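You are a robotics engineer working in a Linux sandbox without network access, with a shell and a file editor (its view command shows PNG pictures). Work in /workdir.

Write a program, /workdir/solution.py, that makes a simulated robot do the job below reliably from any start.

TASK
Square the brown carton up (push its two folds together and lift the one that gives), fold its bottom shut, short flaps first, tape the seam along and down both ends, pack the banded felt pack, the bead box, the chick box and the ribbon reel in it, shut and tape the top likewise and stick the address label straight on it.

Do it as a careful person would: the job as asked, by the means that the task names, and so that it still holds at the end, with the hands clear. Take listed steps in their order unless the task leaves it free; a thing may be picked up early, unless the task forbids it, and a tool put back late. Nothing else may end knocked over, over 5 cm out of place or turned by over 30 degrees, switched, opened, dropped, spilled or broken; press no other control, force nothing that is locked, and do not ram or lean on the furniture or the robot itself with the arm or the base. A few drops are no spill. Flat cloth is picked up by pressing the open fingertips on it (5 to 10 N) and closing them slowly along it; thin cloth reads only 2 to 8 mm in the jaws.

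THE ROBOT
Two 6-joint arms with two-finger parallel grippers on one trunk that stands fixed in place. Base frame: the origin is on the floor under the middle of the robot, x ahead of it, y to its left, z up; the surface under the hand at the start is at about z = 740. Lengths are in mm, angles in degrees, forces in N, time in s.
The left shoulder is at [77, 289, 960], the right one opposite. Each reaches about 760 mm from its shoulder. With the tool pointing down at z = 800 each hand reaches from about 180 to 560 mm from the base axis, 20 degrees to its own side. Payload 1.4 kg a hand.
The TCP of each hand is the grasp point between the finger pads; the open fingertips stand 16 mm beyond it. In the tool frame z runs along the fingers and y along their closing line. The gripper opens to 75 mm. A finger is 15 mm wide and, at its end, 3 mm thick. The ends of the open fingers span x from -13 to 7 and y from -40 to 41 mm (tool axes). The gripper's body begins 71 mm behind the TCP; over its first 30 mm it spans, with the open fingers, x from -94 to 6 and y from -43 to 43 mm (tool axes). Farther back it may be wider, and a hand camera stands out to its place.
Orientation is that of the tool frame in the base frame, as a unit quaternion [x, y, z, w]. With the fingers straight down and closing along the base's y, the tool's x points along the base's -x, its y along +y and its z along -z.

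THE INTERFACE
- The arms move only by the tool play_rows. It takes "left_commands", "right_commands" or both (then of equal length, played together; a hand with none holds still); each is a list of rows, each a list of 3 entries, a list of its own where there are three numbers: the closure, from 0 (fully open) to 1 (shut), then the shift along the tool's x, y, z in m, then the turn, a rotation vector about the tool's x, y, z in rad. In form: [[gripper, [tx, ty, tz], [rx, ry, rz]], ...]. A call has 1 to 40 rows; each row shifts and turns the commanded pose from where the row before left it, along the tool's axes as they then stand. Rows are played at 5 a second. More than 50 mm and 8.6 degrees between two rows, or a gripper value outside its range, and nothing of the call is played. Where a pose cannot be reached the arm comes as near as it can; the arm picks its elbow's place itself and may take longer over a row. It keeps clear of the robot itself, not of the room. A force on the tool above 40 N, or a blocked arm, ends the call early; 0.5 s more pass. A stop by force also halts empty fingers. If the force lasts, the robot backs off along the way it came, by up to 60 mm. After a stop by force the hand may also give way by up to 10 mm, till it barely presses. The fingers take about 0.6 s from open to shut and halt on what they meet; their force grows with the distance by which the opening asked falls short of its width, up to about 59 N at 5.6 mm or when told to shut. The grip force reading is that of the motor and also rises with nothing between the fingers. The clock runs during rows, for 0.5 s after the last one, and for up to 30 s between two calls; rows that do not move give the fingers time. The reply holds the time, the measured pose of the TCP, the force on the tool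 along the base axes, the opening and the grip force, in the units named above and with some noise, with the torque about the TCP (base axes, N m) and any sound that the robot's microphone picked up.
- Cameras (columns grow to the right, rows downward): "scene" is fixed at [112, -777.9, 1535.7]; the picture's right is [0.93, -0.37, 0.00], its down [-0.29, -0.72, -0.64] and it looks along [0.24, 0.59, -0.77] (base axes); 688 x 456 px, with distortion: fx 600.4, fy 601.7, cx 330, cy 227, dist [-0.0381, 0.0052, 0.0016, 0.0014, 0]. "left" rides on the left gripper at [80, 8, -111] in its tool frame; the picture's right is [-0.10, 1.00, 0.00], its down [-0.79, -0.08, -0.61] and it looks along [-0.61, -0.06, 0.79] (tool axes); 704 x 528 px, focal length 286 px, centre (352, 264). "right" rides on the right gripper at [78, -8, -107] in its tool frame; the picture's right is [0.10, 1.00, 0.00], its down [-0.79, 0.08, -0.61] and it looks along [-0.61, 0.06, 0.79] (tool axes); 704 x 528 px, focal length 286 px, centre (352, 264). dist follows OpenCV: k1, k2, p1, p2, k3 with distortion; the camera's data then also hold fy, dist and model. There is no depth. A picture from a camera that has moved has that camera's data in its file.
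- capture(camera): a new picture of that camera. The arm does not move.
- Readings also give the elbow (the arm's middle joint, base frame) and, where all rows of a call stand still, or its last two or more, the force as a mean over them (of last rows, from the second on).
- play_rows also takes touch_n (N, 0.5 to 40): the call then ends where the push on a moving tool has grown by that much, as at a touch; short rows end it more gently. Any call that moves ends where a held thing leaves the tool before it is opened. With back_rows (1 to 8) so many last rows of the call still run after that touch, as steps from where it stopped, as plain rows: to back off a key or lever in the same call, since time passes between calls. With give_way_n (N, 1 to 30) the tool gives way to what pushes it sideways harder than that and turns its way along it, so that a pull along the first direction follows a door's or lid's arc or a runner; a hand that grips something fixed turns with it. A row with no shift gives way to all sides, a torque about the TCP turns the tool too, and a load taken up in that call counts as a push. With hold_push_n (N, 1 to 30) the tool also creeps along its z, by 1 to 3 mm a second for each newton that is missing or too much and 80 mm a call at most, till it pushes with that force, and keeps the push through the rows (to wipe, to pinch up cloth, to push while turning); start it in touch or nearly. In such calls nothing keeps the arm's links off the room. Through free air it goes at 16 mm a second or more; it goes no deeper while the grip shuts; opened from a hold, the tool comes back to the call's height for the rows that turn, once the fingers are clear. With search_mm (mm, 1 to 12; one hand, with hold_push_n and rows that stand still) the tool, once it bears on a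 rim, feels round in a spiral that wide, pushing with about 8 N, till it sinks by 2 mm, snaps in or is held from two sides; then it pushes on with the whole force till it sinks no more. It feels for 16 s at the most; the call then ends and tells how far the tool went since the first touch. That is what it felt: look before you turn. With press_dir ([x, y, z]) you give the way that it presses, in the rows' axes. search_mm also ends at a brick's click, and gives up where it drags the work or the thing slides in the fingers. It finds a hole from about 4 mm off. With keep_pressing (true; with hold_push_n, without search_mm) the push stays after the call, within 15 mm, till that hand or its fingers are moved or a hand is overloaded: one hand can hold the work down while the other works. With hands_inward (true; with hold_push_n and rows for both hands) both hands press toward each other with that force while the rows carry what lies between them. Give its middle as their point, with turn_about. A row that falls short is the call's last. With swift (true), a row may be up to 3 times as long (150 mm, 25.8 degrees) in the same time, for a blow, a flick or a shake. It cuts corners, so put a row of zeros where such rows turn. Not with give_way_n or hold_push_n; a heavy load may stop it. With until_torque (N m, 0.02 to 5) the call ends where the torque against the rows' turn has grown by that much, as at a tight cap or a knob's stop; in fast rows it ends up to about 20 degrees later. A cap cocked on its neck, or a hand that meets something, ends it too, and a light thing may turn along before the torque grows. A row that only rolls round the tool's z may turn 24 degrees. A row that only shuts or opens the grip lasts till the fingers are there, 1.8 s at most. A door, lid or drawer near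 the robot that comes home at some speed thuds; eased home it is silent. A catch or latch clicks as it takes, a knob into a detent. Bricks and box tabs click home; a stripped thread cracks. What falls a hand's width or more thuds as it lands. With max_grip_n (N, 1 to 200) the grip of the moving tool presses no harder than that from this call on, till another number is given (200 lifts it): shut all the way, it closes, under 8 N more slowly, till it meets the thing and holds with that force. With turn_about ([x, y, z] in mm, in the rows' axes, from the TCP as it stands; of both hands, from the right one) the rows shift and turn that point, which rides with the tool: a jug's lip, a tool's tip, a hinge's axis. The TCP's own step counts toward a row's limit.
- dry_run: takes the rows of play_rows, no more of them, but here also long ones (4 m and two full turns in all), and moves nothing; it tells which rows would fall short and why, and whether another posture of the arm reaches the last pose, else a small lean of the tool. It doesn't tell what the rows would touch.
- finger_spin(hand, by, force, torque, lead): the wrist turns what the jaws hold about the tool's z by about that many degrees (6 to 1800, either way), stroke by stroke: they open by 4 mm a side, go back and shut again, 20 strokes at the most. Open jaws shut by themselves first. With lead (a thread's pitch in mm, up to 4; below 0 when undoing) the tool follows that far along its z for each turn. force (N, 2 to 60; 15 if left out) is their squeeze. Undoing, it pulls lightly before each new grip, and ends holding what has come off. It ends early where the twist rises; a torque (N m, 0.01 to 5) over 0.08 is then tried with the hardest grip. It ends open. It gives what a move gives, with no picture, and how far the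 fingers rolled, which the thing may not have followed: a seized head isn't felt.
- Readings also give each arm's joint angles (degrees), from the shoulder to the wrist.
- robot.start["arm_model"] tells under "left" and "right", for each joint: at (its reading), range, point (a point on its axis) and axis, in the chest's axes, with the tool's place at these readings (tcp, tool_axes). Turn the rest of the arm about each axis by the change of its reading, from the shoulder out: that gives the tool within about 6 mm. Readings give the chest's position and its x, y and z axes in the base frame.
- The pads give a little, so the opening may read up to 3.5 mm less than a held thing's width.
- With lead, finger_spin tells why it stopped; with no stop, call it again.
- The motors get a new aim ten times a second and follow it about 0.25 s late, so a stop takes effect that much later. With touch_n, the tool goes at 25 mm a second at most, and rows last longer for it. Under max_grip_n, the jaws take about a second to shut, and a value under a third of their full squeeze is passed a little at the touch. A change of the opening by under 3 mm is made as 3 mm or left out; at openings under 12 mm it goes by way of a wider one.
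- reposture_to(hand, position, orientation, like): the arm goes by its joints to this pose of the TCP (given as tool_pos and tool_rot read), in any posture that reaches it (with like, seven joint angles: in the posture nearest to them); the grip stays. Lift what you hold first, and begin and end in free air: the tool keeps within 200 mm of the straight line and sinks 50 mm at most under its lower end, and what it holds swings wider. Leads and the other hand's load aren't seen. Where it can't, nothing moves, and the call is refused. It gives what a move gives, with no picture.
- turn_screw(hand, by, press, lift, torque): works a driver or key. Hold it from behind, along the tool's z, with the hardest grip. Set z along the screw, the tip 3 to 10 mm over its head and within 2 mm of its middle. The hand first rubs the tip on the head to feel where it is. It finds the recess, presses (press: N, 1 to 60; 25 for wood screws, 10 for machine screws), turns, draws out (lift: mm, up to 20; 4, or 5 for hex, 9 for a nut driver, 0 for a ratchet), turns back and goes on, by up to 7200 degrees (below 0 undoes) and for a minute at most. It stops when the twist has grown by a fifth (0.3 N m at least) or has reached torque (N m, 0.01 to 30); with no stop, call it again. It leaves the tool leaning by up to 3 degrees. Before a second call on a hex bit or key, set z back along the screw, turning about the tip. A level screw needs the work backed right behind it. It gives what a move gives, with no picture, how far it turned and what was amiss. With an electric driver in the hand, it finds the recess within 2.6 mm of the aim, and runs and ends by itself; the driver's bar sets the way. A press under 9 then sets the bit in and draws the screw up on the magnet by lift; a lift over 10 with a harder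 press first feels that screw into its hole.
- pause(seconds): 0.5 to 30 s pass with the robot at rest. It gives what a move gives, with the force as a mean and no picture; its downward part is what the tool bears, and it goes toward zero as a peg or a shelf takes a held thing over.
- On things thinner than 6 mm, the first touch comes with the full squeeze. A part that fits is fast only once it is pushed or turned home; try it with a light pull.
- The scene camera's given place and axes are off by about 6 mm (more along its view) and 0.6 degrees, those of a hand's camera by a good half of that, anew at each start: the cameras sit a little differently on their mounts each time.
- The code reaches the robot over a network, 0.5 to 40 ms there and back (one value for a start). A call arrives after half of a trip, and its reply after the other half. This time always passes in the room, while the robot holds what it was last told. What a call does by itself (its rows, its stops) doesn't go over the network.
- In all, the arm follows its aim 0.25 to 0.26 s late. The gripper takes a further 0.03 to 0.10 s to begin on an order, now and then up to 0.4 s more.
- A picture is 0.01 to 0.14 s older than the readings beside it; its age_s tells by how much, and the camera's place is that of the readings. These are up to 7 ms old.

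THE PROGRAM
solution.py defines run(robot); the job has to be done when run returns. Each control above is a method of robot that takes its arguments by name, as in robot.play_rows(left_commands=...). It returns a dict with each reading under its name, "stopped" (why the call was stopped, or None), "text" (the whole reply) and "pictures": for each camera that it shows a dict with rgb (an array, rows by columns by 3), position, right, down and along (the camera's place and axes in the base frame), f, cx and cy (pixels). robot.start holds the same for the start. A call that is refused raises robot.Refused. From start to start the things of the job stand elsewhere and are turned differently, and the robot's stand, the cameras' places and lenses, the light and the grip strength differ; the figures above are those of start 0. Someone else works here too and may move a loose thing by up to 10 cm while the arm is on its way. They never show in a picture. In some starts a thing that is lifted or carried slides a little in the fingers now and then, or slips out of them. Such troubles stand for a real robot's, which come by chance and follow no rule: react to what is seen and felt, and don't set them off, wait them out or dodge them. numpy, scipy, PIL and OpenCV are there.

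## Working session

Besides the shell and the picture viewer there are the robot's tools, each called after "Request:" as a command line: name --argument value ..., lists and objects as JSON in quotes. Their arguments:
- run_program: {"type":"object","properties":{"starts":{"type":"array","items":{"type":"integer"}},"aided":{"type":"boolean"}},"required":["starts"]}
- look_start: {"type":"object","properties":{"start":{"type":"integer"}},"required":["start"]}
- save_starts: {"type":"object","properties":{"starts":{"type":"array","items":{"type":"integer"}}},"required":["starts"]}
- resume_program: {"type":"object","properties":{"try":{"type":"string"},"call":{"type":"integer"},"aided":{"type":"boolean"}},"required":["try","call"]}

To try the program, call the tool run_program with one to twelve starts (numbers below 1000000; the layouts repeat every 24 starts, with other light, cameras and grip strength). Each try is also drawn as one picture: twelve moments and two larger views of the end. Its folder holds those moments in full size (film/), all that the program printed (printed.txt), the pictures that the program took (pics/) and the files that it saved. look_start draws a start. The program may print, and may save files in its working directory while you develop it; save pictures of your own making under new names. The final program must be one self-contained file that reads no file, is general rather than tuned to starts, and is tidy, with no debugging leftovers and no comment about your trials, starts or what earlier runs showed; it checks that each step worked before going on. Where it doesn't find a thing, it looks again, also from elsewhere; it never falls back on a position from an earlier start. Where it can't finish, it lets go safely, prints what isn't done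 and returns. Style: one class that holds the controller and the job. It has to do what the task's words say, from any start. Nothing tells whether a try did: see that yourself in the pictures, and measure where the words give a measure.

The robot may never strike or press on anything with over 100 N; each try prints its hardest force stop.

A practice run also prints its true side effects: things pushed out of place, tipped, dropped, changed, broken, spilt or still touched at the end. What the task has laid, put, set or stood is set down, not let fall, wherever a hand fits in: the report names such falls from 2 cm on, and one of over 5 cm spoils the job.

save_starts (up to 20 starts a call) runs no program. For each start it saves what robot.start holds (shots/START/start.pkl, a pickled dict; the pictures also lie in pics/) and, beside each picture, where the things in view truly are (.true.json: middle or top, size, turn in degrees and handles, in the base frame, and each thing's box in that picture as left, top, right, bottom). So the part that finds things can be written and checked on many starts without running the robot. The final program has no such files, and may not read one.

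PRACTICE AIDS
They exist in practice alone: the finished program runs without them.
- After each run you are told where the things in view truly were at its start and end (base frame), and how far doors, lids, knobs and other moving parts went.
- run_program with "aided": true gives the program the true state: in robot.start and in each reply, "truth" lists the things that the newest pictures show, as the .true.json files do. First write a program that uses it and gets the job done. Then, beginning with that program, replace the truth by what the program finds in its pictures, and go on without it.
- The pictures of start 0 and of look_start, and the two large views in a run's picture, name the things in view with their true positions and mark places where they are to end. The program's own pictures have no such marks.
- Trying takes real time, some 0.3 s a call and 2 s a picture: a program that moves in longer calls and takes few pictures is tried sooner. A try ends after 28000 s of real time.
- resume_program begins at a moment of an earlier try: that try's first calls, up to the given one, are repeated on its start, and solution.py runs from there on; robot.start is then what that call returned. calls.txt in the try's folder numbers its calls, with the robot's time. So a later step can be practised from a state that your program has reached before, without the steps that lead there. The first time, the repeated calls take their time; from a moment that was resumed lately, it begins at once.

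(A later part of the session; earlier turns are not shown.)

```bash
cd /workdir && cat src/30_control.py src/35_look.py
```

```text
class Packer:
    """The controller of both arms, and the job."""

    def __init__(self, robot):
        self.robot = robot
        self.reading = robot.start
        self.random = np.random.default_rng(0)
        self.calibration = {hand: np.zeros(15) for hand in SIDE}
        self.error = dict(self.calibration)
        self.white, self.places = {}, {}
        self.box = self.bends = self.inland = self.work = self.gun_home = None
        self.aim = {hand: self.angles(hand) for hand in SIDE}
        self.sag = {hand: np.zeros(6) for hand in SIDE}
        self.opening = {hand: STROKE for hand in SIDE}
        self.holding = {hand: False for hand in SIDE}
        self.load = {hand: np.zeros((0, 4)) for hand in SIDE}
        self.gun_in_hand = None
        self.blocks = {"table": (vec(500, 0, TABLE - 100), np.eye(3), vec(900, 1200, 100)),
                       "beam": (vec(50, 0, 820), np.eye(3), vec(115, 495, 55)), "mast": (vec(-20, 0, 1200), np.eye(3), vec(45, 45, 340))}

    # ------------------------------------------------------------------ kinematics

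    def angles(self, hand):
        """The arm's joint angles as they read now."""
        axes = Rotation.from_quat(self.reading[hand + "_tool_rot"]).as_matrix()
        fine = inverse(hand, np.array(self.reading[hand + "_tool_pos"], float), axes)
        coarse = np.delete(np.array(self.reading[hand + "_joint angles"], float), 2)
        return fine if np.abs(fine - coarse).max() < 1 else coarse

    def pose(self, hand, q=None, point=(0, 0, 0)):
        """Where a point of the tool truly is, and the tool's axes, at these joint readings or now."""
        q = self.angles(hand) if q is None else q
        position, axes = forward(hand, q + offsets(q, self.error[hand]))[:2]
        return position + self.error[hand][6:9] + apply(axes, point), axes

    def solve(self, hand, place, axes, point=(0, 0, 0)):
        """Joint readings that bring a point of the tool to a place."""
        position = place - apply(axes, point) - self.error[hand][6:9]
        q = inverse(hand, position, np.broadcast_to(axes, position.shape + (3,)))
        return q - offsets(q - self.error[hand][:6], self.error[hand])

    def jacobian(self, hand, q, point):
        """The point's motion (m) for a radian of each joint, one joint a row."""
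        position, axes, (shoulder, elbow, wrist, neck), link = forward(hand, q + offsets(q, self.error[hand]))
        place, side, across = position + apply(axes, point), SIDE[hand], link[..., 1]
        joints = ((-side * Z, vec(60, 300 * side, 0)), (across, shoulder), (across, elbow), (across, wrist),
                  (-side * link[..., 0], neck), (-side * axes[..., 2], neck))
        return np.stack([np.cross(axis, place - origin) for axis, origin in joints], -2) / 1000

    def loaded(self, hand, q, force, point):
        """The aim at which the soft arm stands at q while the point pushes with the force."""
        return q + np.degrees(apply(self.jacobian(hand, q, point), force) / STIFFNESS)

    def push(self, hand, point):
        """The force with which a point of the tool pushes, from how far the joints have given way."""
        q = self.angles(hand)
        weight = 1 / vec(6, 6, 6, 1, 1, 1)
        torque = STIFFNESS * np.radians(self.aim[hand] - self.sag[hand] - q)
        return np.linalg.lstsq(weight[:, None] * self.jacobian(hand, q, point), weight * torque, rcond=None)[0]

    # ------------------------------------------------------------------ planning

    def balls(self, hand, q, opening=None):
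        """Centres and radii of the balls that fill the hand, its load and the arm."""
        position, axes, (shoulder, elbow, wrist, neck), link = forward(hand, q + offsets(q, self.error[hand]))
        local = np.vstack([hand_balls(self.opening[hand] if opening is None else opening), self.load[hand]])
        arm = [neck + link @ vec(-63, 0, 0), neck + link @ vec(-55, 0, -45), wrist]
        arm += [wrist + (elbow - wrist) * share for share in (0.2, 0.4, 0.6, 0.8, 1)]
        arm += [elbow + (shoulder - elbow) * share for share in (0.25, 0.5)]
        centres = np.concatenate([position[..., None, :] + local[:, :3] @ np.swapaxes(axes, -1, -2),
                                  np.stack(arm, -2)], -2)
        return centres + self.error[hand][6:9], np.r_[local[:, 3], 36, 32, 42, [38] * 5, 40, 40]

    def clearance(self, hand, q, blocks, opening=None, touching=False):
        """The least gap to the blocks and to the robot; if the fingertips touch, a smaller gap counts as much near them.

        The robot keeps its hands off its beam as if they were open.
        """
        centres, radii = self.balls(hand, q, opening)
        gaps = block_gaps(centres, blocks) - radii
        if touching:
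            behind = 16 - hand_balls(0)[:, 2]
            fingers = gaps[..., :len(behind)]
            fingers[...] = np.where(behind < 5, 25, fingers * np.maximum(50 / behind, 1))
        elbow, middle = centres[..., -3:-2, :], centres[..., -1:, :]
        upper_arm = elbow + (middle - elbow) * vec(0.8, 1.2, 1.6, 2, 2)[:, None] - times((0, 0, 0, 0, 55), Z)
        tips = self.pose(hand, q[..., None, :], OPEN_TIPS)[0]
        return np.min([gaps.min(-1), block_gaps(tips, [self.blocks["beam"]]).min(-1) - 5,
                       ball_gaps((centres[..., :-8, :], radii[:-8]), (upper_arm, np.full(5, 55)))], 0)

    def arms_gap(self, hand, q, other_q, opening=None, other_opening=None):
        return ball_gaps(self.balls(hand, q, opening), self.balls(OTHER[hand], other_q, other_opening))

    def surroundings(self, *without):
        return [block for name, block in self.blocks.items() if not name.startswith(without)]

    def forget(self, *names):
        self.blocks = {name: block for name, block in self.blocks.items() if not name.startswith(names)}

    def plan(self, hand, knots, point, opening, beside=None, rigid=False, touching=False):
        """The best way through knots, each of which offers many poses for a point of the tool.

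        A knot is a dict of place, axes, blocks and, if need be, force and dislike. A rigid way takes the same one
        of the poses at every knot. The other arm stands at beside, or goes through it knot by knot.
        """
        found = []
        for knot in knots:
            q = self.solve(hand, knot["place"], knot["axes"], point).reshape(-1, 6)
            room = np.minimum(margin(q), margin(self.loaded(hand, q, knot.get("force", 0 * Z), point)))
            found.append((q, np.where(room > 1.5, np.maximum(14 - room, 0) ** 2 / 25 + knot.get("dislike", 0), np.inf)))
        able = np.isfinite(sum(cost for _, cost in found)) if rigid else True
        total, trail = None, []
        for number, (knot, (q, cost)) in enumerate(zip(knots, found)):
            index = np.flatnonzero(able & np.isfinite(cost))
            gap = self.clearance(hand, q[index], knot["blocks"], opening, touching)
            index, cost = index[gap > 0], (cost[index] + np.maximum(22 - gap, 0) ** 3 / 700)[gap > 0]
            if beside is not None:
                other = beside["q"][number] if isinstance(beside, dict) else beside
                gap = self.arms_gap(hand, q[index], other, opening, beside["opening"] if isinstance(beside, dict) else None)
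                index, cost = index[gap > ARMS_APART], (cost + np.maximum(55 - gap, 0) ** 2 / 150)[gap > ARMS_APART]
            if not len(index):
                return None
            before = np.zeros(len(index), int)
            if total is not None:
                last, last_q = trail[-1][:2]
                a, b = q[index], last_q
                step = ((a * a).sum(1)[:, None] + (b * b).sum(1) - 2 * a @ b.T) / 300
                step = np.where(index[:, None] == last, step, np.inf if rigid else step + step ** 2 / 8 + 0.3) + total
                before, cost = step.argmin(1), cost + step.min(1)
            total = cost
            trail.append((index, q[index], before))
            if rigid:
                able = np.isin(np.arange(len(q)), index)
        choice, indices, way = total.argmin(), [], []
        for index, q, before in trail[::-1]:
            indices, way, choice = [index[choice]] + indices, [q[choice]] + way, before[choice]
        force = np.array([knot.get("force", 0 * Z) for knot in knots])
        return dict(q=np.array(way), aims=self.loaded(hand, np.array(way), force, point), index=indices[0],
                    cost=total.min(), opening=opening)

    def plan_one(self, hand, what, knots, point, opening, **manner):
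        way = self.plan(hand, knots, point, opening, self.angles(OTHER[hand]), **manner)
        if way is None:
            raise Trouble(f"the {hand} hand finds no way to {what}")
        return way

    def plan_both(self, what, tasks):
        """Ways for both hands that keep clear of each other; a task holds the arguments of plan."""
        pairs = []
        for hand in SIDE:
            first = self.plan(hand, **tasks[hand])
            second = first and self.plan(OTHER[hand], beside=first, **tasks[OTHER[hand]])
            if second:
                pairs.append({hand: first, OTHER[hand]: second})
        if not pairs:
            raise Trouble(f"the hands find no way to {what}")
        return min(pairs, key=lambda pair: sum(way["cost"] for way in pair.values()))

    def route(self, hand, goal, other_q, blocks, opening):
        """Knots of a way through free air from where the arm is to the goal, or None."""

        def gaps(q):
            return np.minimum(self.clearance(hand, q, blocks, opening), self.arms_gap(hand, q, other_q, opening) - ARMS_APART + 15)

        def way_out(q):
            position, axes = self.pose(hand, q)
            ends = self.solve(hand, position + 55 * np.vstack([-axes[:, 2], Z, unit(self.random.normal(size=(60, 3)))]), axes)
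            room = np.minimum(gaps(q + (ends - q) * vec(0.15, 0.3, 0.5, 1)[:, None, None]), 40).sum(0)
            return ends[np.argmax(np.where(margin(ends) > min(3, margin(q)), room, -np.inf))] if gaps(q) < 28 else q

        def rate(vias):
            knots = np.concatenate([np.broadcast_to(first, (len(vias), 1, 6)), vias, np.broadcast_to(last, (len(vias), 1, 6))], 1)
            legs = np.diff(knots, axis=1)
            gap = gaps(knots[:, :-1, None] + legs[:, :, None] * np.linspace(0, 1, 10, endpoint=False)[:, None])
            length = np.linalg.norm(legs * vec(2, 2, 1.5, 1, 1, 0.7), axis=-1)
            crowding = (np.maximum(35 - gap, 0) ** 2).mean(2) * (length + 3) / 150
            return (length + crowding).sum(1) + 30 * np.maximum(least + 8 - gap.min((1, 2)), 0)

        start = self.angles(hand)
        if gaps(blend([start, goal], np.linspace(0, 1, 60))).min() > min(28, gaps(np.array([start, goal])).min() - 1):
            return np.array([goal])
        first, last = way_out(start), way_out(goal)
        least = min(10, gaps(np.array([first, last])).min() - 8)
        for attempt in range(6):
            vias = blend([first, last], vec(0.25, 0.5, 0.75))
            for spread in (22 + 8 * attempt, 20, 14, 14, 9, 9, 6, 6, 4):
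                noise = self.random.normal(size=(32, 3, 6)) * 0.6 + self.random.normal(size=(32, 1, 6)) * 0.8
                noise *= self.random.random((32, 3, 1)) * (self.random.random((32, 1, 6)) < 0.7)
                trials = np.clip(np.vstack([[vias], vias + spread * noise]), LOWEST + 5, HIGHEST - 5)
                vias = trials[rate(trials).argmin()]
            knots = np.vstack([first, vias, last])
            if gaps(blend(knots, np.linspace(0, 4, 150))).min() > least:
                return np.vstack([knots, goal])
        return None

    # ------------------------------------------------------------------ moving

    def call(self, name, **arguments):
        reply = getattr(self.robot, name)(**arguments)
        self.reading = {**self.reading, "heard": None, **reply}
        return reply

    def play(self, ways, openings=None, mm=10.0, deg=3.0, **manner):
        """Take the arms' aims through knots, knot by knot together; tells whether they got through."""
        for hand in ways:
            self.opening[hand] = (openings or {}).get(hand, self.opening[hand])
        knots = {hand: np.vstack([self.aim[hand], way]) for hand, way in ways.items()}
        count = max(len(way) for way in knots.values()) - 1
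        fine = np.linspace(0, count, 24 * count + 1)
        effort = np.full(len(fine) - 1, 1e-4)
        for hand, way in knots.items():
            q = blend(way, fine * (len(way) - 1) / count)
            position, axes = forward(hand, q)[:2]
            effort = np.max([effort, np.linalg.norm(np.diff(position, axis=0), axis=1) / mm,
                             angle_between(axes[1:], axes[:-1]) / deg, np.abs(np.diff(q, axis=0)).max(1) / 10], 0)
        effort = np.r_[0, np.cumsum(effort)]
        steps = np.interp(np.linspace(0, effort[-1], int(np.ceil(effort[-1])) + 1), effort, fine)
        first = 0
        while first < len(steps) - 1:
            commands, ends = {}, {}
            for hand, way in knots.items():
                q = np.vstack([self.aim[hand], blend(way, steps[first + 1:first + 41] * (len(way) - 1) / count)])
                commands[hand + "_commands"], ends[hand] = self.rows(hand, q), q[-1]
            reading = self.call("play_rows", **commands, **manner)
            if not reading["stopped"] and not any("out of reach" in key for key in reading):
                self.aim.update(ends)
                first += 40
                continue
            self.aim.update({hand: self.angles(hand) for hand in ways})
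            if "left the tool" not in (reading["stopped"] or "") or any(self.holding[hand] for hand in ways):
                return False
            first += int(re.search(r"row (\d+)", reading["stopped"]).group(1)) - 1
        return True

    def rows(self, hand, q):
        """Rows of play_rows that lead through these joint angles."""
        position, axes = forward(hand, q)[:2]
        back = np.swapaxes(axes[:-1], 1, 2)
        shifts = apply(back, np.diff(position, axis=0)) / 1000
        turns = Rotation.from_matrix(back @ axes[1:]).as_rotvec()
        closure = float(1 - self.opening[hand] / STROKE)
        return [[closure, s.tolist(), t.tolist()] for s, t in zip(shifts, turns)]

    def jaws(self, hand, opening, **manner):
        """Open or shut the jaws and tell how wide they stand."""
        self.opening[hand] = opening
        row = [float(1 - opening / STROKE), [0, 0, 0], [0, 0, 0]]
        return self.call("play_rows", **{hand + "_commands": [row] * 2}, **manner)[hand + "_grip_width"]

    def travel(self, goals, openings=None, blocks=None, mm=40.0, deg=7.5):
        """Take one arm or both through free air to new joint angles."""
        blocks = blocks or self.surroundings()
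        openings = {hand: (openings or {}).get(hand, self.opening[hand]) for hand in goals}
        widest = {hand: max(openings[hand], self.opening[hand]) for hand in goals}
        for order in (list(goals), list(goals)[::-1])[:len(goals)]:
< truncated lines 257-316 >
...e(2):
            self.play({hand: [q + self.sag[hand]]}, mm=mm, deg=deg)
            self.sag[hand] = self.sag[hand] + 0.8 * (q - self.angles(hand))

    def follow(self, ways, knots, mm=8.0, deg=3.0, trim=None, opening=None):
        """Go through some knots of planned ways, with their forces."""
        aims = {hand: np.clip(way["aims"][list(knots)] + self.sag[hand] + (trim or {}).get(hand, 0), LOWEST + 0.3, HIGHEST - 0.3)
                for hand, way in ways.items()}
        if not self.play(aims, None if opening is None else dict.fromkeys(ways, opening), mm, deg):
            raise Trouble("an arm was stopped at its work")

    def track(self, ways, knots, trim=None, gain=0.8, most=14.0, **manner):
        """Follow planned ways knot by knot, making up for forces that differ from the planned ones."""
        trim = trim or {hand: np.zeros(6) for hand in ways}
        for number in knots:
            self.follow(ways, [number], trim=trim, **manner)
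            for hand, way in ways.items():
                if np.linalg.norm(self.push(hand, TIP)) < most:
                    trim[hand] = trim[hand] + gain * (way["q"][number] - self.angles(hand))
        return trim

    # ------------------------------------------------------------------ seeing

    def view(self, hand):
        """A new picture; the table in the camera's first one sets what counts as white."""
        picture = self.call("capture", camera=hand)["pictures"][hand]
        if hand not in self.white:
            view = View(hand, self.angles(hand), picture, 1)
            colours = view.sample(view.rgb, view.pixels(MAP[60:130, 60:250], self.error[hand])).reshape(-1, 3)
            colours = colours[np.ptp(colours, axis=1) < 0.22 * colours.max(1)]
            self.white[hand] = np.median(colours[colours.sum(1) > 0.7 * np.percentile(colours.sum(1), 80)], 0)
        return View(hand, self.angles(hand), picture, self.white[hand])

    def from_above(self, views, masks, height):
        """A map of the share of the views in whose masks each spot at a height above the table lies."""
        votes, seen, points = 0, 0.02, MAP + height * Z
        for view, mask in zip(views, masks):
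            pixels = view.pixels(points, self.error[view.hand])
            sight = view.camera(self.error[view.hand])[0] - points
            weight = unit(sight)[..., 2] ** 4 * np.nan_to_num(view.sample(mask | (1 - view.hidden()), pixels))
            votes, seen = votes + weight * np.nan_to_num(view.sample(mask, pixels)), seen + weight
        return np.float32(votes / seen)

    def search(self, views, name):
        """Places and turns at which a thing's colour shows from above, the best first."""
        model, scores = rigid_model(name, (0, 0, 0)), []
        top = max(centre[2] + np.abs(axes[2]) @ half for centre, axes, half in model["shape"](model["guess"]))
        share = self.from_above(views, [view.patches(model["colour"]) for view in views], top - TABLE - 3)
        grid = np.stack(np.meshgrid(*[np.arange(-80, 81) * MAP_STEP] * 2, 0, indexing="ij"), -1)[:, :, 0]
        for deg in TURNS[name]:
            gaps = block_gaps(grid, [footprint(block) for block in model["shape"]((0, 0, deg))])
            inside, ring = gaps < 2, (gaps > 8) & (gaps < 30)
            scores.append(cv2.filter2D(share, -1, inside / inside.sum() - 0.7 * ring / ring.sum(), borderType=cv2.BORDER_CONSTANT))
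        scores = np.array(scores)
        for _ in range(3):
            way, *cell = np.unravel_index(scores.argmax(), scores.shape)
            yield vec(*MAP[tuple(cell)][:2], TURNS[name][way])
            scores[:, np.linalg.norm(MAP - MAP[tuple(cell)], axis=-1) < 70] = -1

    def fit(self, views, models, slack, gates=GATES, hints=()):
        """Fit things to the outlines in some views, and with them the errors of the arms that took the views.

        A model holds a colour, a function that gives blocks, a guess of its arguments and how far they may be off.
        Gates tell, in falling order, by how many pixels an outline may miss. A hint gives residuals of an arm's errors.
        Tells for each thing its arguments and how many points of outline agree with it.
        """
        hands = {view.hand for view in views}
        state = {**{name: model["guess"] for name, model in models.items()}, **{hand: self.error[hand] for hand in hands}}
        guess, spread = {**state, **self.calibration}, {**{name: model["spread"] for name, model in models.items()}, **dict.fromkeys(hands, slack)}
        edges = {name: [view.outline(model["colour"]) for view in views] for name, model in models.items()}
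        owner = {name: np.repeat(np.arange(len(views)), [edge.shape[1] for edge in edges[name]]) for name in models}
        edges = {name: np.concatenate(edges[name], 1) for name in models}

        def misses(state, chosen, side=0):
            origins, axes = (np.array(part) for part in zip(*[view.camera(state[view.hand]) for view in views]))
            return [views[0].focal * ray_gaps(origins[owner[name][some]], apply(axes[owner[name][some]], edges[name][side, some]),
                                              models[name]["shape"](state[name])) for name, some in chosen.items()]

        def residuals(state):
            return np.concatenate([weights * np.concatenate(misses(state, chosen))] + [hint(state) for hint in hints]
                                  + [(state[key] - guess[key]) / spread[key] for key in state])

        every = {name: np.arange(len(owner[name])) for name in models}
        for gate in gates:
            chosen, weights = {}, []
            for name, miss, outer in zip(models, misses(state, every), misses(state, every, 1)):
                some = np.flatnonzero((np.abs(miss) < 2.5 * gate) & (outer - miss > 0.5))
                chosen[name] = some = some[::1 + len(some) // 500]
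                trust = 1 / (1 + (miss[some] / gate) ** 2) ** 2
                total = np.bincount(owner[name][some], trust, len(views))[owner[name][some]]
                weights.append(np.sqrt(trust * np.minimum(8 / total, 0.5)) / max(0.7, gate / 6))
            weights, free = np.concatenate(weights), [(key, step) for key in state for step in np.diag(spread[key]) if step.max() > 0.02]
            now = residuals(state)
            slopes = np.array([residuals({**state, key: state[key] + step / 100}) - now for key, step in free]).T * 100
            for (key, step), amount in zip(free, np.linalg.lstsq(slopes, -now, rcond=None)[0]):
                state[key] = state[key] + amount * step
        self.error = {**self.error, **{hand: state[hand] for hand in hands}}
        return {name: (state[name], np.sum((np.abs(miss) < 1.5) & (outer - miss > 0.5)))
                for name, miss, outer in zip(models, misses(state, every), misses(state, every, 1))}

    def match(self, views, colour, blocks):
        """How well blocks agree with the views, up to 1: their colour fills them and ends at their outline."""
        pixels = np.stack(np.meshgrid(np.arange(3, 704, 5), np.arange(3, 528, 5)), -1).reshape(-1, 2)
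        counts = np.zeros((2, 2))
        for view in views:
            origin, axes = view.camera(self.error[view.hand])
            gaps = view.focal * ray_gaps(origin[None], view.rays(pixels) @ axes.T, blocks)
            filled, plain, hidden = (image[pixels[:, 1], pixels[:, 0]] for image in (view.patches(colour), view.mask(colour), view.hidden()))
            shown = (hidden == 0) | (plain == 1)
            for row, (zone, right) in enumerate((((-12 < gaps) & (gaps < -2), filled), ((2 < gaps) & (gaps < 12), 1 - plain))):
                counts[row] += right[zone & shown].sum(), (zone & shown).sum()
        return (counts[:, 0] / (counts[:, 1] + 3)).sum() - 1

    def best_fit(self, views, model, shifts, slack=0 * SLACK):
        """Fit a thing from several guesses; tells how well the best fit matches, and its arguments."""
        fits = []
        for shift in shifts:
            guess = model["guess"] + np.pad(shift, (0, len(model["guess"]) - 3))
            self.error = {**self.error, **{view.hand: self.calibration[view.hand] for view in views}}
            arguments, count = self.fit(views, {"thing": {**model, "guess": guess}}, slack + 0.001)["thing"]
            fits.append((count, arguments, self.error))
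        _, arguments, self.error = max(fits, key=lambda fit: fit[0])
        return self.match(views, model["colour"], model["shape"](arguments)), arguments

    def find(self, views, name):
        """Search the whole table for a thing; tells how well it matches, and its place."""
        turns = (0, 45, 90, 135) if name.endswith("box") else (0,)
        fits = []
        for place in self.search(views, name):
            fits.append(self.best_fit(views, rigid_model(name, place), [deg * Z for deg in turns]))
            if fits[-1][0] > FAIR_MATCH:
                break
        return max(fits, key=lambda fit: fit[0])

    def right_way_round(self, views, place):
        """The flat carton's outline is the same after half a turn, but the slots between its flaps lie off its middle."""
        other = vec(*place[:2] + 2 * HALF_WIDTH * heading(place[2])[:2], place[2] + 180)
        across, along = combinations((-100, -85, -70, 70, 85, 100), range(34, 47, 2))
        slots = np.column_stack([along, across, 10 + 0 * along]).reshape(6, -1, 3)

        def darkness(place):
            origin, axes = on_table(place)
            values = np.vstack([view.sample(view.value, view.pixels(origin + slots @ axes.T, self.error[view.hand])) for view in views])
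            return np.nanmedian(values.min(1) / values.max(1))

        return min((place, other), key=darkness)

    def note(self, name, place):
        self.places[name] = place
        self.blocks.update(bulk(name, place))

    def expect(self, box, upper, lower, skew=0.0):
        """Note the opened carton's pose, the angles of its flaps and its skew."""
        self.box, self.bends = box, np.r_[skew, upper, lower]
        self.forget("carton")
        self.blocks.update({f"carton {number}": block for number, block in enumerate(placed(panels(skew, upper, lower), *box))})

    def model(self, name):
        return carton_model(self.box, self.bends) if name == "carton" else rigid_model(name, self.places[name])

    def adopt(self, name, arguments):
        if name == "carton":
            centre, axes = self.box
            self.expect((vec(*arguments[:2], centre[2]), turn(Z, arguments[2]) @ axes), arguments[4:8], arguments[8:], arguments[3])
        else:
            self.note(name, arguments)

    def corners(self, name):
        """Points that move with a thing."""
        model = self.model(name)
        return np.array([centre for centre, _, _ in model["shape"](model["guess"])[:4]])

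    def overview(self, target):
        """Views of a spot from afar, one from each hand that is free."""
        sight, tasks = ATTITUDES @ SIGHT, {}
        for hand in SIDE:
            if not self.holding[hand]:
                wish = unit(0.5 * X - 0.8 * SIDE[hand] * Y - 1.4 * Z)
                place = target - 340 * sight
                dislike = 40 * (1 - sight @ wish) + ((self.solve(hand, place, ATTITUDES, CAMERA) - PARKED) ** 2).sum(1) / 2500
                tasks[hand] = dict(knots=[dict(place=place, axes=ATTITUDES, dislike=dislike, blocks=self.surroundings())],
                                   point=CAMERA, opening=STROKE)
        ways = self.plan_both("look", tasks) if len(tasks) == 2 else {
            hand: self.plan_one(hand, "look", **task) for hand, task in tasks.items()}
        self.arrive(ways)
        return [self.view(hand) for hand in ways]

    def glance(self, name, hands):
        """Look at a thing from where the hands are; tells whether it shows near its place."""
        views, model = [self.view(hand) for hand in hands], self.model(name)
        score, arguments = self.best_fit(views, {**model, "spread": np.minimum(model["spread"], 3)}, [0 * Z], SLACK)
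        if score < GOOD_MATCH:
            score, arguments = self.best_fit(views, model, [0 * Z], SLACK)
        if name == "carton":
            self.error = dict(self.calibration)
            return score > FAIR_MATCH and np.abs(arguments - model["guess"])[:3] @ vec(1, 1, 2) < 20
        if score > FAIR_MATCH:
            self.note(name, arguments)
        return score > FAIR_MATCH

    def locate(self, name):
        """Look at a thing from afar; where it doesn't show near its place, search for it, at last from all round."""
        model = self.model(name)
        for look in (lambda: self.overview(self.corners(name).mean(0)), self.tour):
            views = look()
            score, arguments = self.best_fit(views, model, [0 * Z])
            if score < GOOD_MATCH:
                other = self.best_fit(views, model, SHIFTS) if name == "carton" else self.find(views, name)
                score, arguments = other if other[0] > score + 0.05 else (score, arguments)
            if score > FAIR_MATCH:
                return self.adopt(name, self.right_way_round(views, arguments) if name == "flat carton" else arguments)
        raise Trouble(f"the {name} can't be found as it should be")

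    def tour(self):
        """Views of the whole table from both hands."""
        views = []
        for hand in ("right", "left"):
            self.park(OTHER[hand])
            for q in SURVEY[hand]:
                with suppress(Trouble):
                    self.travel({hand: vec(*q)}, {hand: STROKE})
                    views.append(self.view(hand))
        return views

    def survey(self, views):
        """Find all things, and with them the errors of both arms."""
        hints = [fingertip_hint([view for view in views if view.hand == hand]) for hand in SIDE]
        name = "flat carton"
        place = self.fit(views, {name: rigid_model(name, next(self.search(views, name)))}, UNKNOWN, GATES, hints)[name][0]
        self.calibration = self.error
        models = {name: rigid_model(name, self.right_way_round(views, place))}
        models.update({name: rigid_model(name, self.find(views, name)[1]) for name in TURNS if name not in models})
        self.calibration = dict.fromkeys(SIDE, np.zeros(15))
        for name, (place, _) in self.fit(views, models, UNKNOWN, GATES[2:], hints).items():
            self.note(name, place)
        self.calibration = self.error
        bare = self.from_above(views, [np.uint8((view.saturation < 0.12) & (view.value > 0.55)) for view in views], 0) > 0.6
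        covered = block_gaps(MAP, [footprint(block) for name, place in self.places.items() for block in bulk(name, place).values()]) < 0
        top = cv2.morphologyEx(np.uint8(bare | covered), cv2.MORPH_CLOSE, np.ones((15, 15)))
        self.inland = MAP_STEP * cv2.distanceTransform(np.pad(top, 1), cv2.DIST_L2, 5)[1:-1, 1:-1]
        return {name: self.match(views, model["colour"], model["shape"](self.places[name])) for name, model in models.items()}
```

```bash
cd /workdir && cat src/70_tape.py src/90_job.py
```

```text
    # ------------------------------------------------------------------ the tape gun

    def gun_grip(self, place, grip, heights):
        """Joint angles of the right arm for a grip on the lying gun, at these heights above it."""
        (origin, axes), (point, tool) = lying_gun(place), grip
        return self.solve("right", origin + apply(axes, point) + times(heights, Z), axes @ tool)

    def grasp_gun(self, grip):
        way = self.approach("gun", lambda: {"right": dict(q=self.gun_grip(self.places["gun"], grip, [70, 0]), opening=48)})["right"]
        self.settle("right", way["q"][1])
        if not 17 < self.jaws("right", 0) < 27:
            self.release_gun(self.places["gun"], grip)
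            raise Trouble("the fingers missed the tape gun's handle")
        self.forget("gun")

    def release_gun(self, place, grip):
        self.let_go("right", 48)
        self.play({"right": self.gun_grip(place, grip, [30, 70]) + self.sag["right"]}, mm=20)
        self.note("gun", place)

    def slide_gun(self, choose):
        """Turn and slide the lying gun to the place that a function chooses; tells where it lay."""
        self.grasp_gun(TURNING_GRIP)
        start, goal = self.places["gun"], choose()
        way = [self.gun_grip(between(start, goal, share, ROLL), TURNING_GRIP, height)
               for share, height in zip(np.linspace(0, 1, 6), (4, 6, 6, 6, 6, 0))]
        self.play({"right": way + self.sag["right"]}, mm=12, deg=4)
        self.release_gun(goal, TURNING_GRIP)
        return start

    def handy_place(self):
        """A place near the gun's own at which the hand can take it with the camera toward the nose, as taping needs."""
        start = self.places["gun"]

        def moved(step):
            return start + step - np.pad(((turn(Z, start[2] + step[2]) - turn(Z, start[2])) @ ROLL)[:2], (0, 1))

        def room(step):
            q = np.vstack([self.gun_grip(moved(step), grip, [height, 0]) for grip, height in ((TAPING_GRIP, 90), (TURNING_GRIP, 70))])
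            aside = 0.1 if self.ashore(patch(moved(step), -150, -50, 110)) > 10 else -0.3
            return (min(margin(q).min(), self.clearance("right", q, [self.blocks["beam"]]).min(), 18)
                    - np.abs(step) @ vec(0.04, -aside, 0.02))

        return moved(max(np.column_stack(combinations((0, -40, -80), (0, -20), range(-20, 91, 5))), key=room))

    def take_gun(self):
        self.grasp_gun(TAPING_GRIP)
        gun = lying_gun(self.places["gun"])
        position, tool = self.pose("right")
        point, axes = TAPING_GRIP
        held = tool.T @ gun[1]
        held = frame(held[:, 2] - Y * held[1, 2], held[:, 0] - Y * held[1, 0])
        self.gun_in_hand = -held @ (gun[1].T @ (position - gun[0]) * vec(1, 0, 1) + point * Y), held
        self.holding["right"] = True
        self.load["right"] = np.column_stack([self.gun_in_hand[0] + GUN_BALLS[:, :3] @ held.T, GUN_BALLS[:, 3]])
        if not self.play({"right": self.gun_grip(self.places["gun"], TAPING_GRIP, [40, 90]) + self.sag["right"]}, mm=12):
            raise Trouble("the tape gun slipped")

    def gun_aim(self, origin, axes, force=0 * Z, weight=GUN_WEIGHT):
        """The aim at which the held gun's roller stands at a place and pushes with a force."""
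        point, held = self.gun_in_hand
        q = self.solve("right", origin, axes @ held.T, point)
        return self.loaded("right", q, force, point) + self.loaded("right", q, weight * Z, point + held @ GUN_MASS) - q

    def lay_gun(self):
        origin, axes = lying_gun(self.places["gun"])
        self.travel({"right": self.gun_aim(origin + 60 * Z, axes)})
        self.play({"right": [self.gun_aim(origin + 8 * Z, axes), self.gun_aim(origin, axes, weight=0)]}, mm=8)
        self.release_gun(self.places["gun"], TAPING_GRIP)

    # ------------------------------------------------------------------ taping

    def roll(self, lane, along, height, tilt, into=None, push=0.0, feel=True, mm=6.0):
        """One step of the roller in the plane of the seam: it pushes into a face and keeps its place otherwise.

        The lane holds the carton's pose, the force found so far and how far off its faces were felt.
        """
        centre, axes = lane["box"]
        point = self.gun_in_hand[0]
        place, force = vec(along, 0, height) + lane["shift"], lane["force"]
        if into is not None:
            force = force + into * (push - force @ into)
        if not self.play({"right": [self.gun_aim(centre + axes @ place, axes @ rolling(tilt), axes @ force)]}, mm=mm):
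            raise Trouble("the tape gun was stopped")
        lane["heard"] += str(self.reading["heard"]).replace(",", " ").split()
        miss = place - axes.T @ (self.pose("right", point=point)[0] - centre)
        if np.linalg.norm(miss) > 28:
            raise Trouble("the tape gun ran off the seam")
        motion = self.jacobian("right", self.angles("right"), point) @ axes
        lane["force"] = force + np.clip(0.8 * np.linalg.solve(1000 * motion.T @ (motion / STIFFNESS[:, None]), miss), -2, 2)
        if into is not None and feel:
            lane["shift"] = np.clip(lane["shift"] - into * (miss @ into), -12, 12)

    def roller_angles(self, lane, along, height, tilt):
        centre, axes = lane["box"]
        return self.gun_aim(centre + axes @ vec(along, 0, height), axes @ rolling(tilt), weight=0)

    def new_lane(self):
        centre, axes = self.box
        return dict(box=(centre, axes * vec(-1, -1, 1)), force=0 * Z, shift=0 * Z, heard=[])

    def hold_flaps(self):
        """The left hand's open fingertips shut both long flaps and hold the carton down."""

        def planner():
            blocks = self.surroundings("carton") + [whole_carton(self.box, (FLAP, 0))]
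            knots = [hold_knot(self.box, *step, blocks) for step in ((75, 0), (45, 0), (25, 6), (10, 11), (0, 16))]
            beside = self.roller_angles(self.new_lane(), -98, HALF_HEIGHT + CARD / 2 + ROLLER, -5)
            return {"left": self.plan("left", knots, TIP, 60, beside, rigid=True, touching=True)}

        self.track(self.approach("carton", planner), range(1, 5), gain=0.5, most=20)
        self.expect(self.box, SHUT, self.bends[5:])

    def hold_top(self, beside):
        """The left hand's shut fingertips hold the carton down on its tape, out of the gun's way."""
        centre, axes = self.box
        blocks = self.surroundings("carton") + [whole_carton(self.box, (FLAP, 0))]
        tools = ATTITUDES[ATTITUDES[:, 2, 2] < -cos(45)]
        ways = []
        for along, across in ((0, 10), (25, 10), (0, 35), (25, 35)):
            spot = centre + axes @ vec(along, across, HALF_HEIGHT + CARD / 2)
            knots = [press_knot(spot + height * Z, Z, force, blocks, tools) for height, force in ((40, 0), (3, 0), (0, 15))]
            ways.append(self.plan("left", knots, TIP, 0, dict(q=beside, opening=22), rigid=True, touching=True))
        if not any(ways):
            raise Trouble("the left hand finds no way to hold the carton")
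        way = min(filter(None, ways), key=lambda way: way["cost"])
        self.arrive({"left": way})
        self.follow({"left": way}, [1, 2])

    def lift_off(self, hand, shift):
        position, axes = self.pose(hand)
        self.play({hand: self.solve(hand, position + np.array([10 * Z, shift]), axes) + self.sag[hand]}, mm=15)

    def tape(self):
        """With the gun in hand, tape up the right end wall, along the seam and down the left end wall, and cut."""
        self.hold_flaps()
        (centre, axes), lane = self.box, self.new_lane()
        wall, top = OUTSIDE[0] + ROLLER, HALF_HEIGHT + CARD / 2 + ROLLER
        self.travel({"right": self.gun_aim(centre + lane["box"][1] @ vec(-152, 0, -5), lane["box"][1] @ rolling(-3))})
        for along in (-145, -134):
            self.roll(lane, along, -5, -3)
        for height, push in ((-5, 3), (-5, 4.5), (-5, 6), (12, 5.5), (30, 5), (43, 4.5), (48, 2)):
            self.roll(lane, -wall, height, -3, X, push)
        if "rip" not in lane["heard"]:
            raise Trouble("the tape didn't take on the end wall")
        self.roll(lane, -wall - 2, 58, -3, X, 1, feel=False)
        for along, height in ((-118, top + 1), (-107, top + 1), (-104, top)):
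            self.roll(lane, along, height, -3)
        for along, push in ((-102, 1), (-98, 4), (-90, 7), (-80, 9)):
            self.roll(lane, along, top, -3, -Z, push)
        self.lift_off("left", 60 * Z - 50 * axes[:, 0])
        self.park("left")
        for along, tilt in ((-55, -12), (-25, -22), (5, -32), (35, -42), (65, -50), (90, -52)):
            self.roll(lane, along, top, tilt, -Z, 8, mm=8)
        self.hold_top([self.roller_angles(lane, *step) for step in ((90, top, -52), (wall, -3, -52), (wall, -3, -25))])
        for along, push in ((99, 7), (105, 4), (118, 1)):
            self.roll(lane, along, top, -52, -Z, push, feel=False)
        lane["force"][2] = 0
        self.roll(lane, wall + 1, 50, -52, -X, 0, feel=False)
        for height, push in ((44, 2), (41, 5), (27, 5.5), (12, 5.5), (-1, 5.5)):
            self.roll(lane, wall, height, -52, -X, push)
        for height, tilt in ((-1, -44), (-2, -37), (-3, -31), (-3, -25), (0, -18), (2, -12)):
            if "snap" not in lane["heard"]:
                self.roll(lane, wall, height, tilt, -X, 3.5, feel=False)
        if "snap" not in lane["heard"]:
            raise Trouble("the tape wasn't cut")
        self.roll(lane, wall + 5, 0, -40, -X, 0, feel=False)
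        self.roll(lane, wall + 40, 40, -40, mm=12)
        self.lift_off("left", 50 * Z)
        self.park("left")

    # ------------------------------------------------------------------ the job

    def look_round(self):
        """Find all things; what stands behind them is kept clear of as a whole."""
        self.blocks.update(things=(vec(500, 0, TABLE + 40), np.eye(3), vec(450, 900, 45)),
                           back=(vec(800, -250, 885), np.eye(3), vec(190, 330, 145)))
        missing = [name for name, score in self.survey(self.tour()).items() if score < FAIR_MATCH]
        if missing:
            raise Trouble(f"the {missing[0]} can't be found")
        self.forget("things")
        self.blocks["back"] = vec(self.places["feeder"][0] + 300, -100, 885), np.eye(3), vec(200, 500, 145)

    def persist(self, name, step, *arguments):
        """Do a step with a thing; after trouble, look for the thing anew and start over."""
        for _ in range(3):
            try:
                return step(*arguments)
            except Trouble as trouble:
                print(f"Trying again: {trouble}.")
                self.locate(name)
        return step(*arguments)

    def ready_gun(self):
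        self.gun_home = self.slide_gun(self.handy_place)

    def return_gun(self):
        self.slide_gun(lambda: self.gun_home)

    def seal(self):
        self.take_gun()
        self.tape()
        self.lay_gun()
        self.see_flaps((90, 90, 80, 80))

    def steps(self):
        shut = [self.fold_short, self.crease_short, self.fold_long, self.seal]
        return ([self.look_round, self.ready_gun, self.make_room, self.square,
                 lambda: self.stand_up(standing(self.work, WORK_AZIMUTH, HALF_HEIGHT + FLAP + 3), (FLAP, FLAP), OUTSIDE)] + shut
                + [self.lay_down, lambda: self.stand_up(standing(PACKING[:2], PACKING[2] - 90, HALF_HEIGHT + 5), (FLAP, 2), CROSSWISE)]
                + [lambda name=name: self.persist(name, self.pack, name) for name in STOWAGE]
                + [lambda: self.shift((vec(*self.work, self.box[0][2]), turn(Z, WORK_AZIMUTH - 180)))] + shut + [self.return_gun])
```

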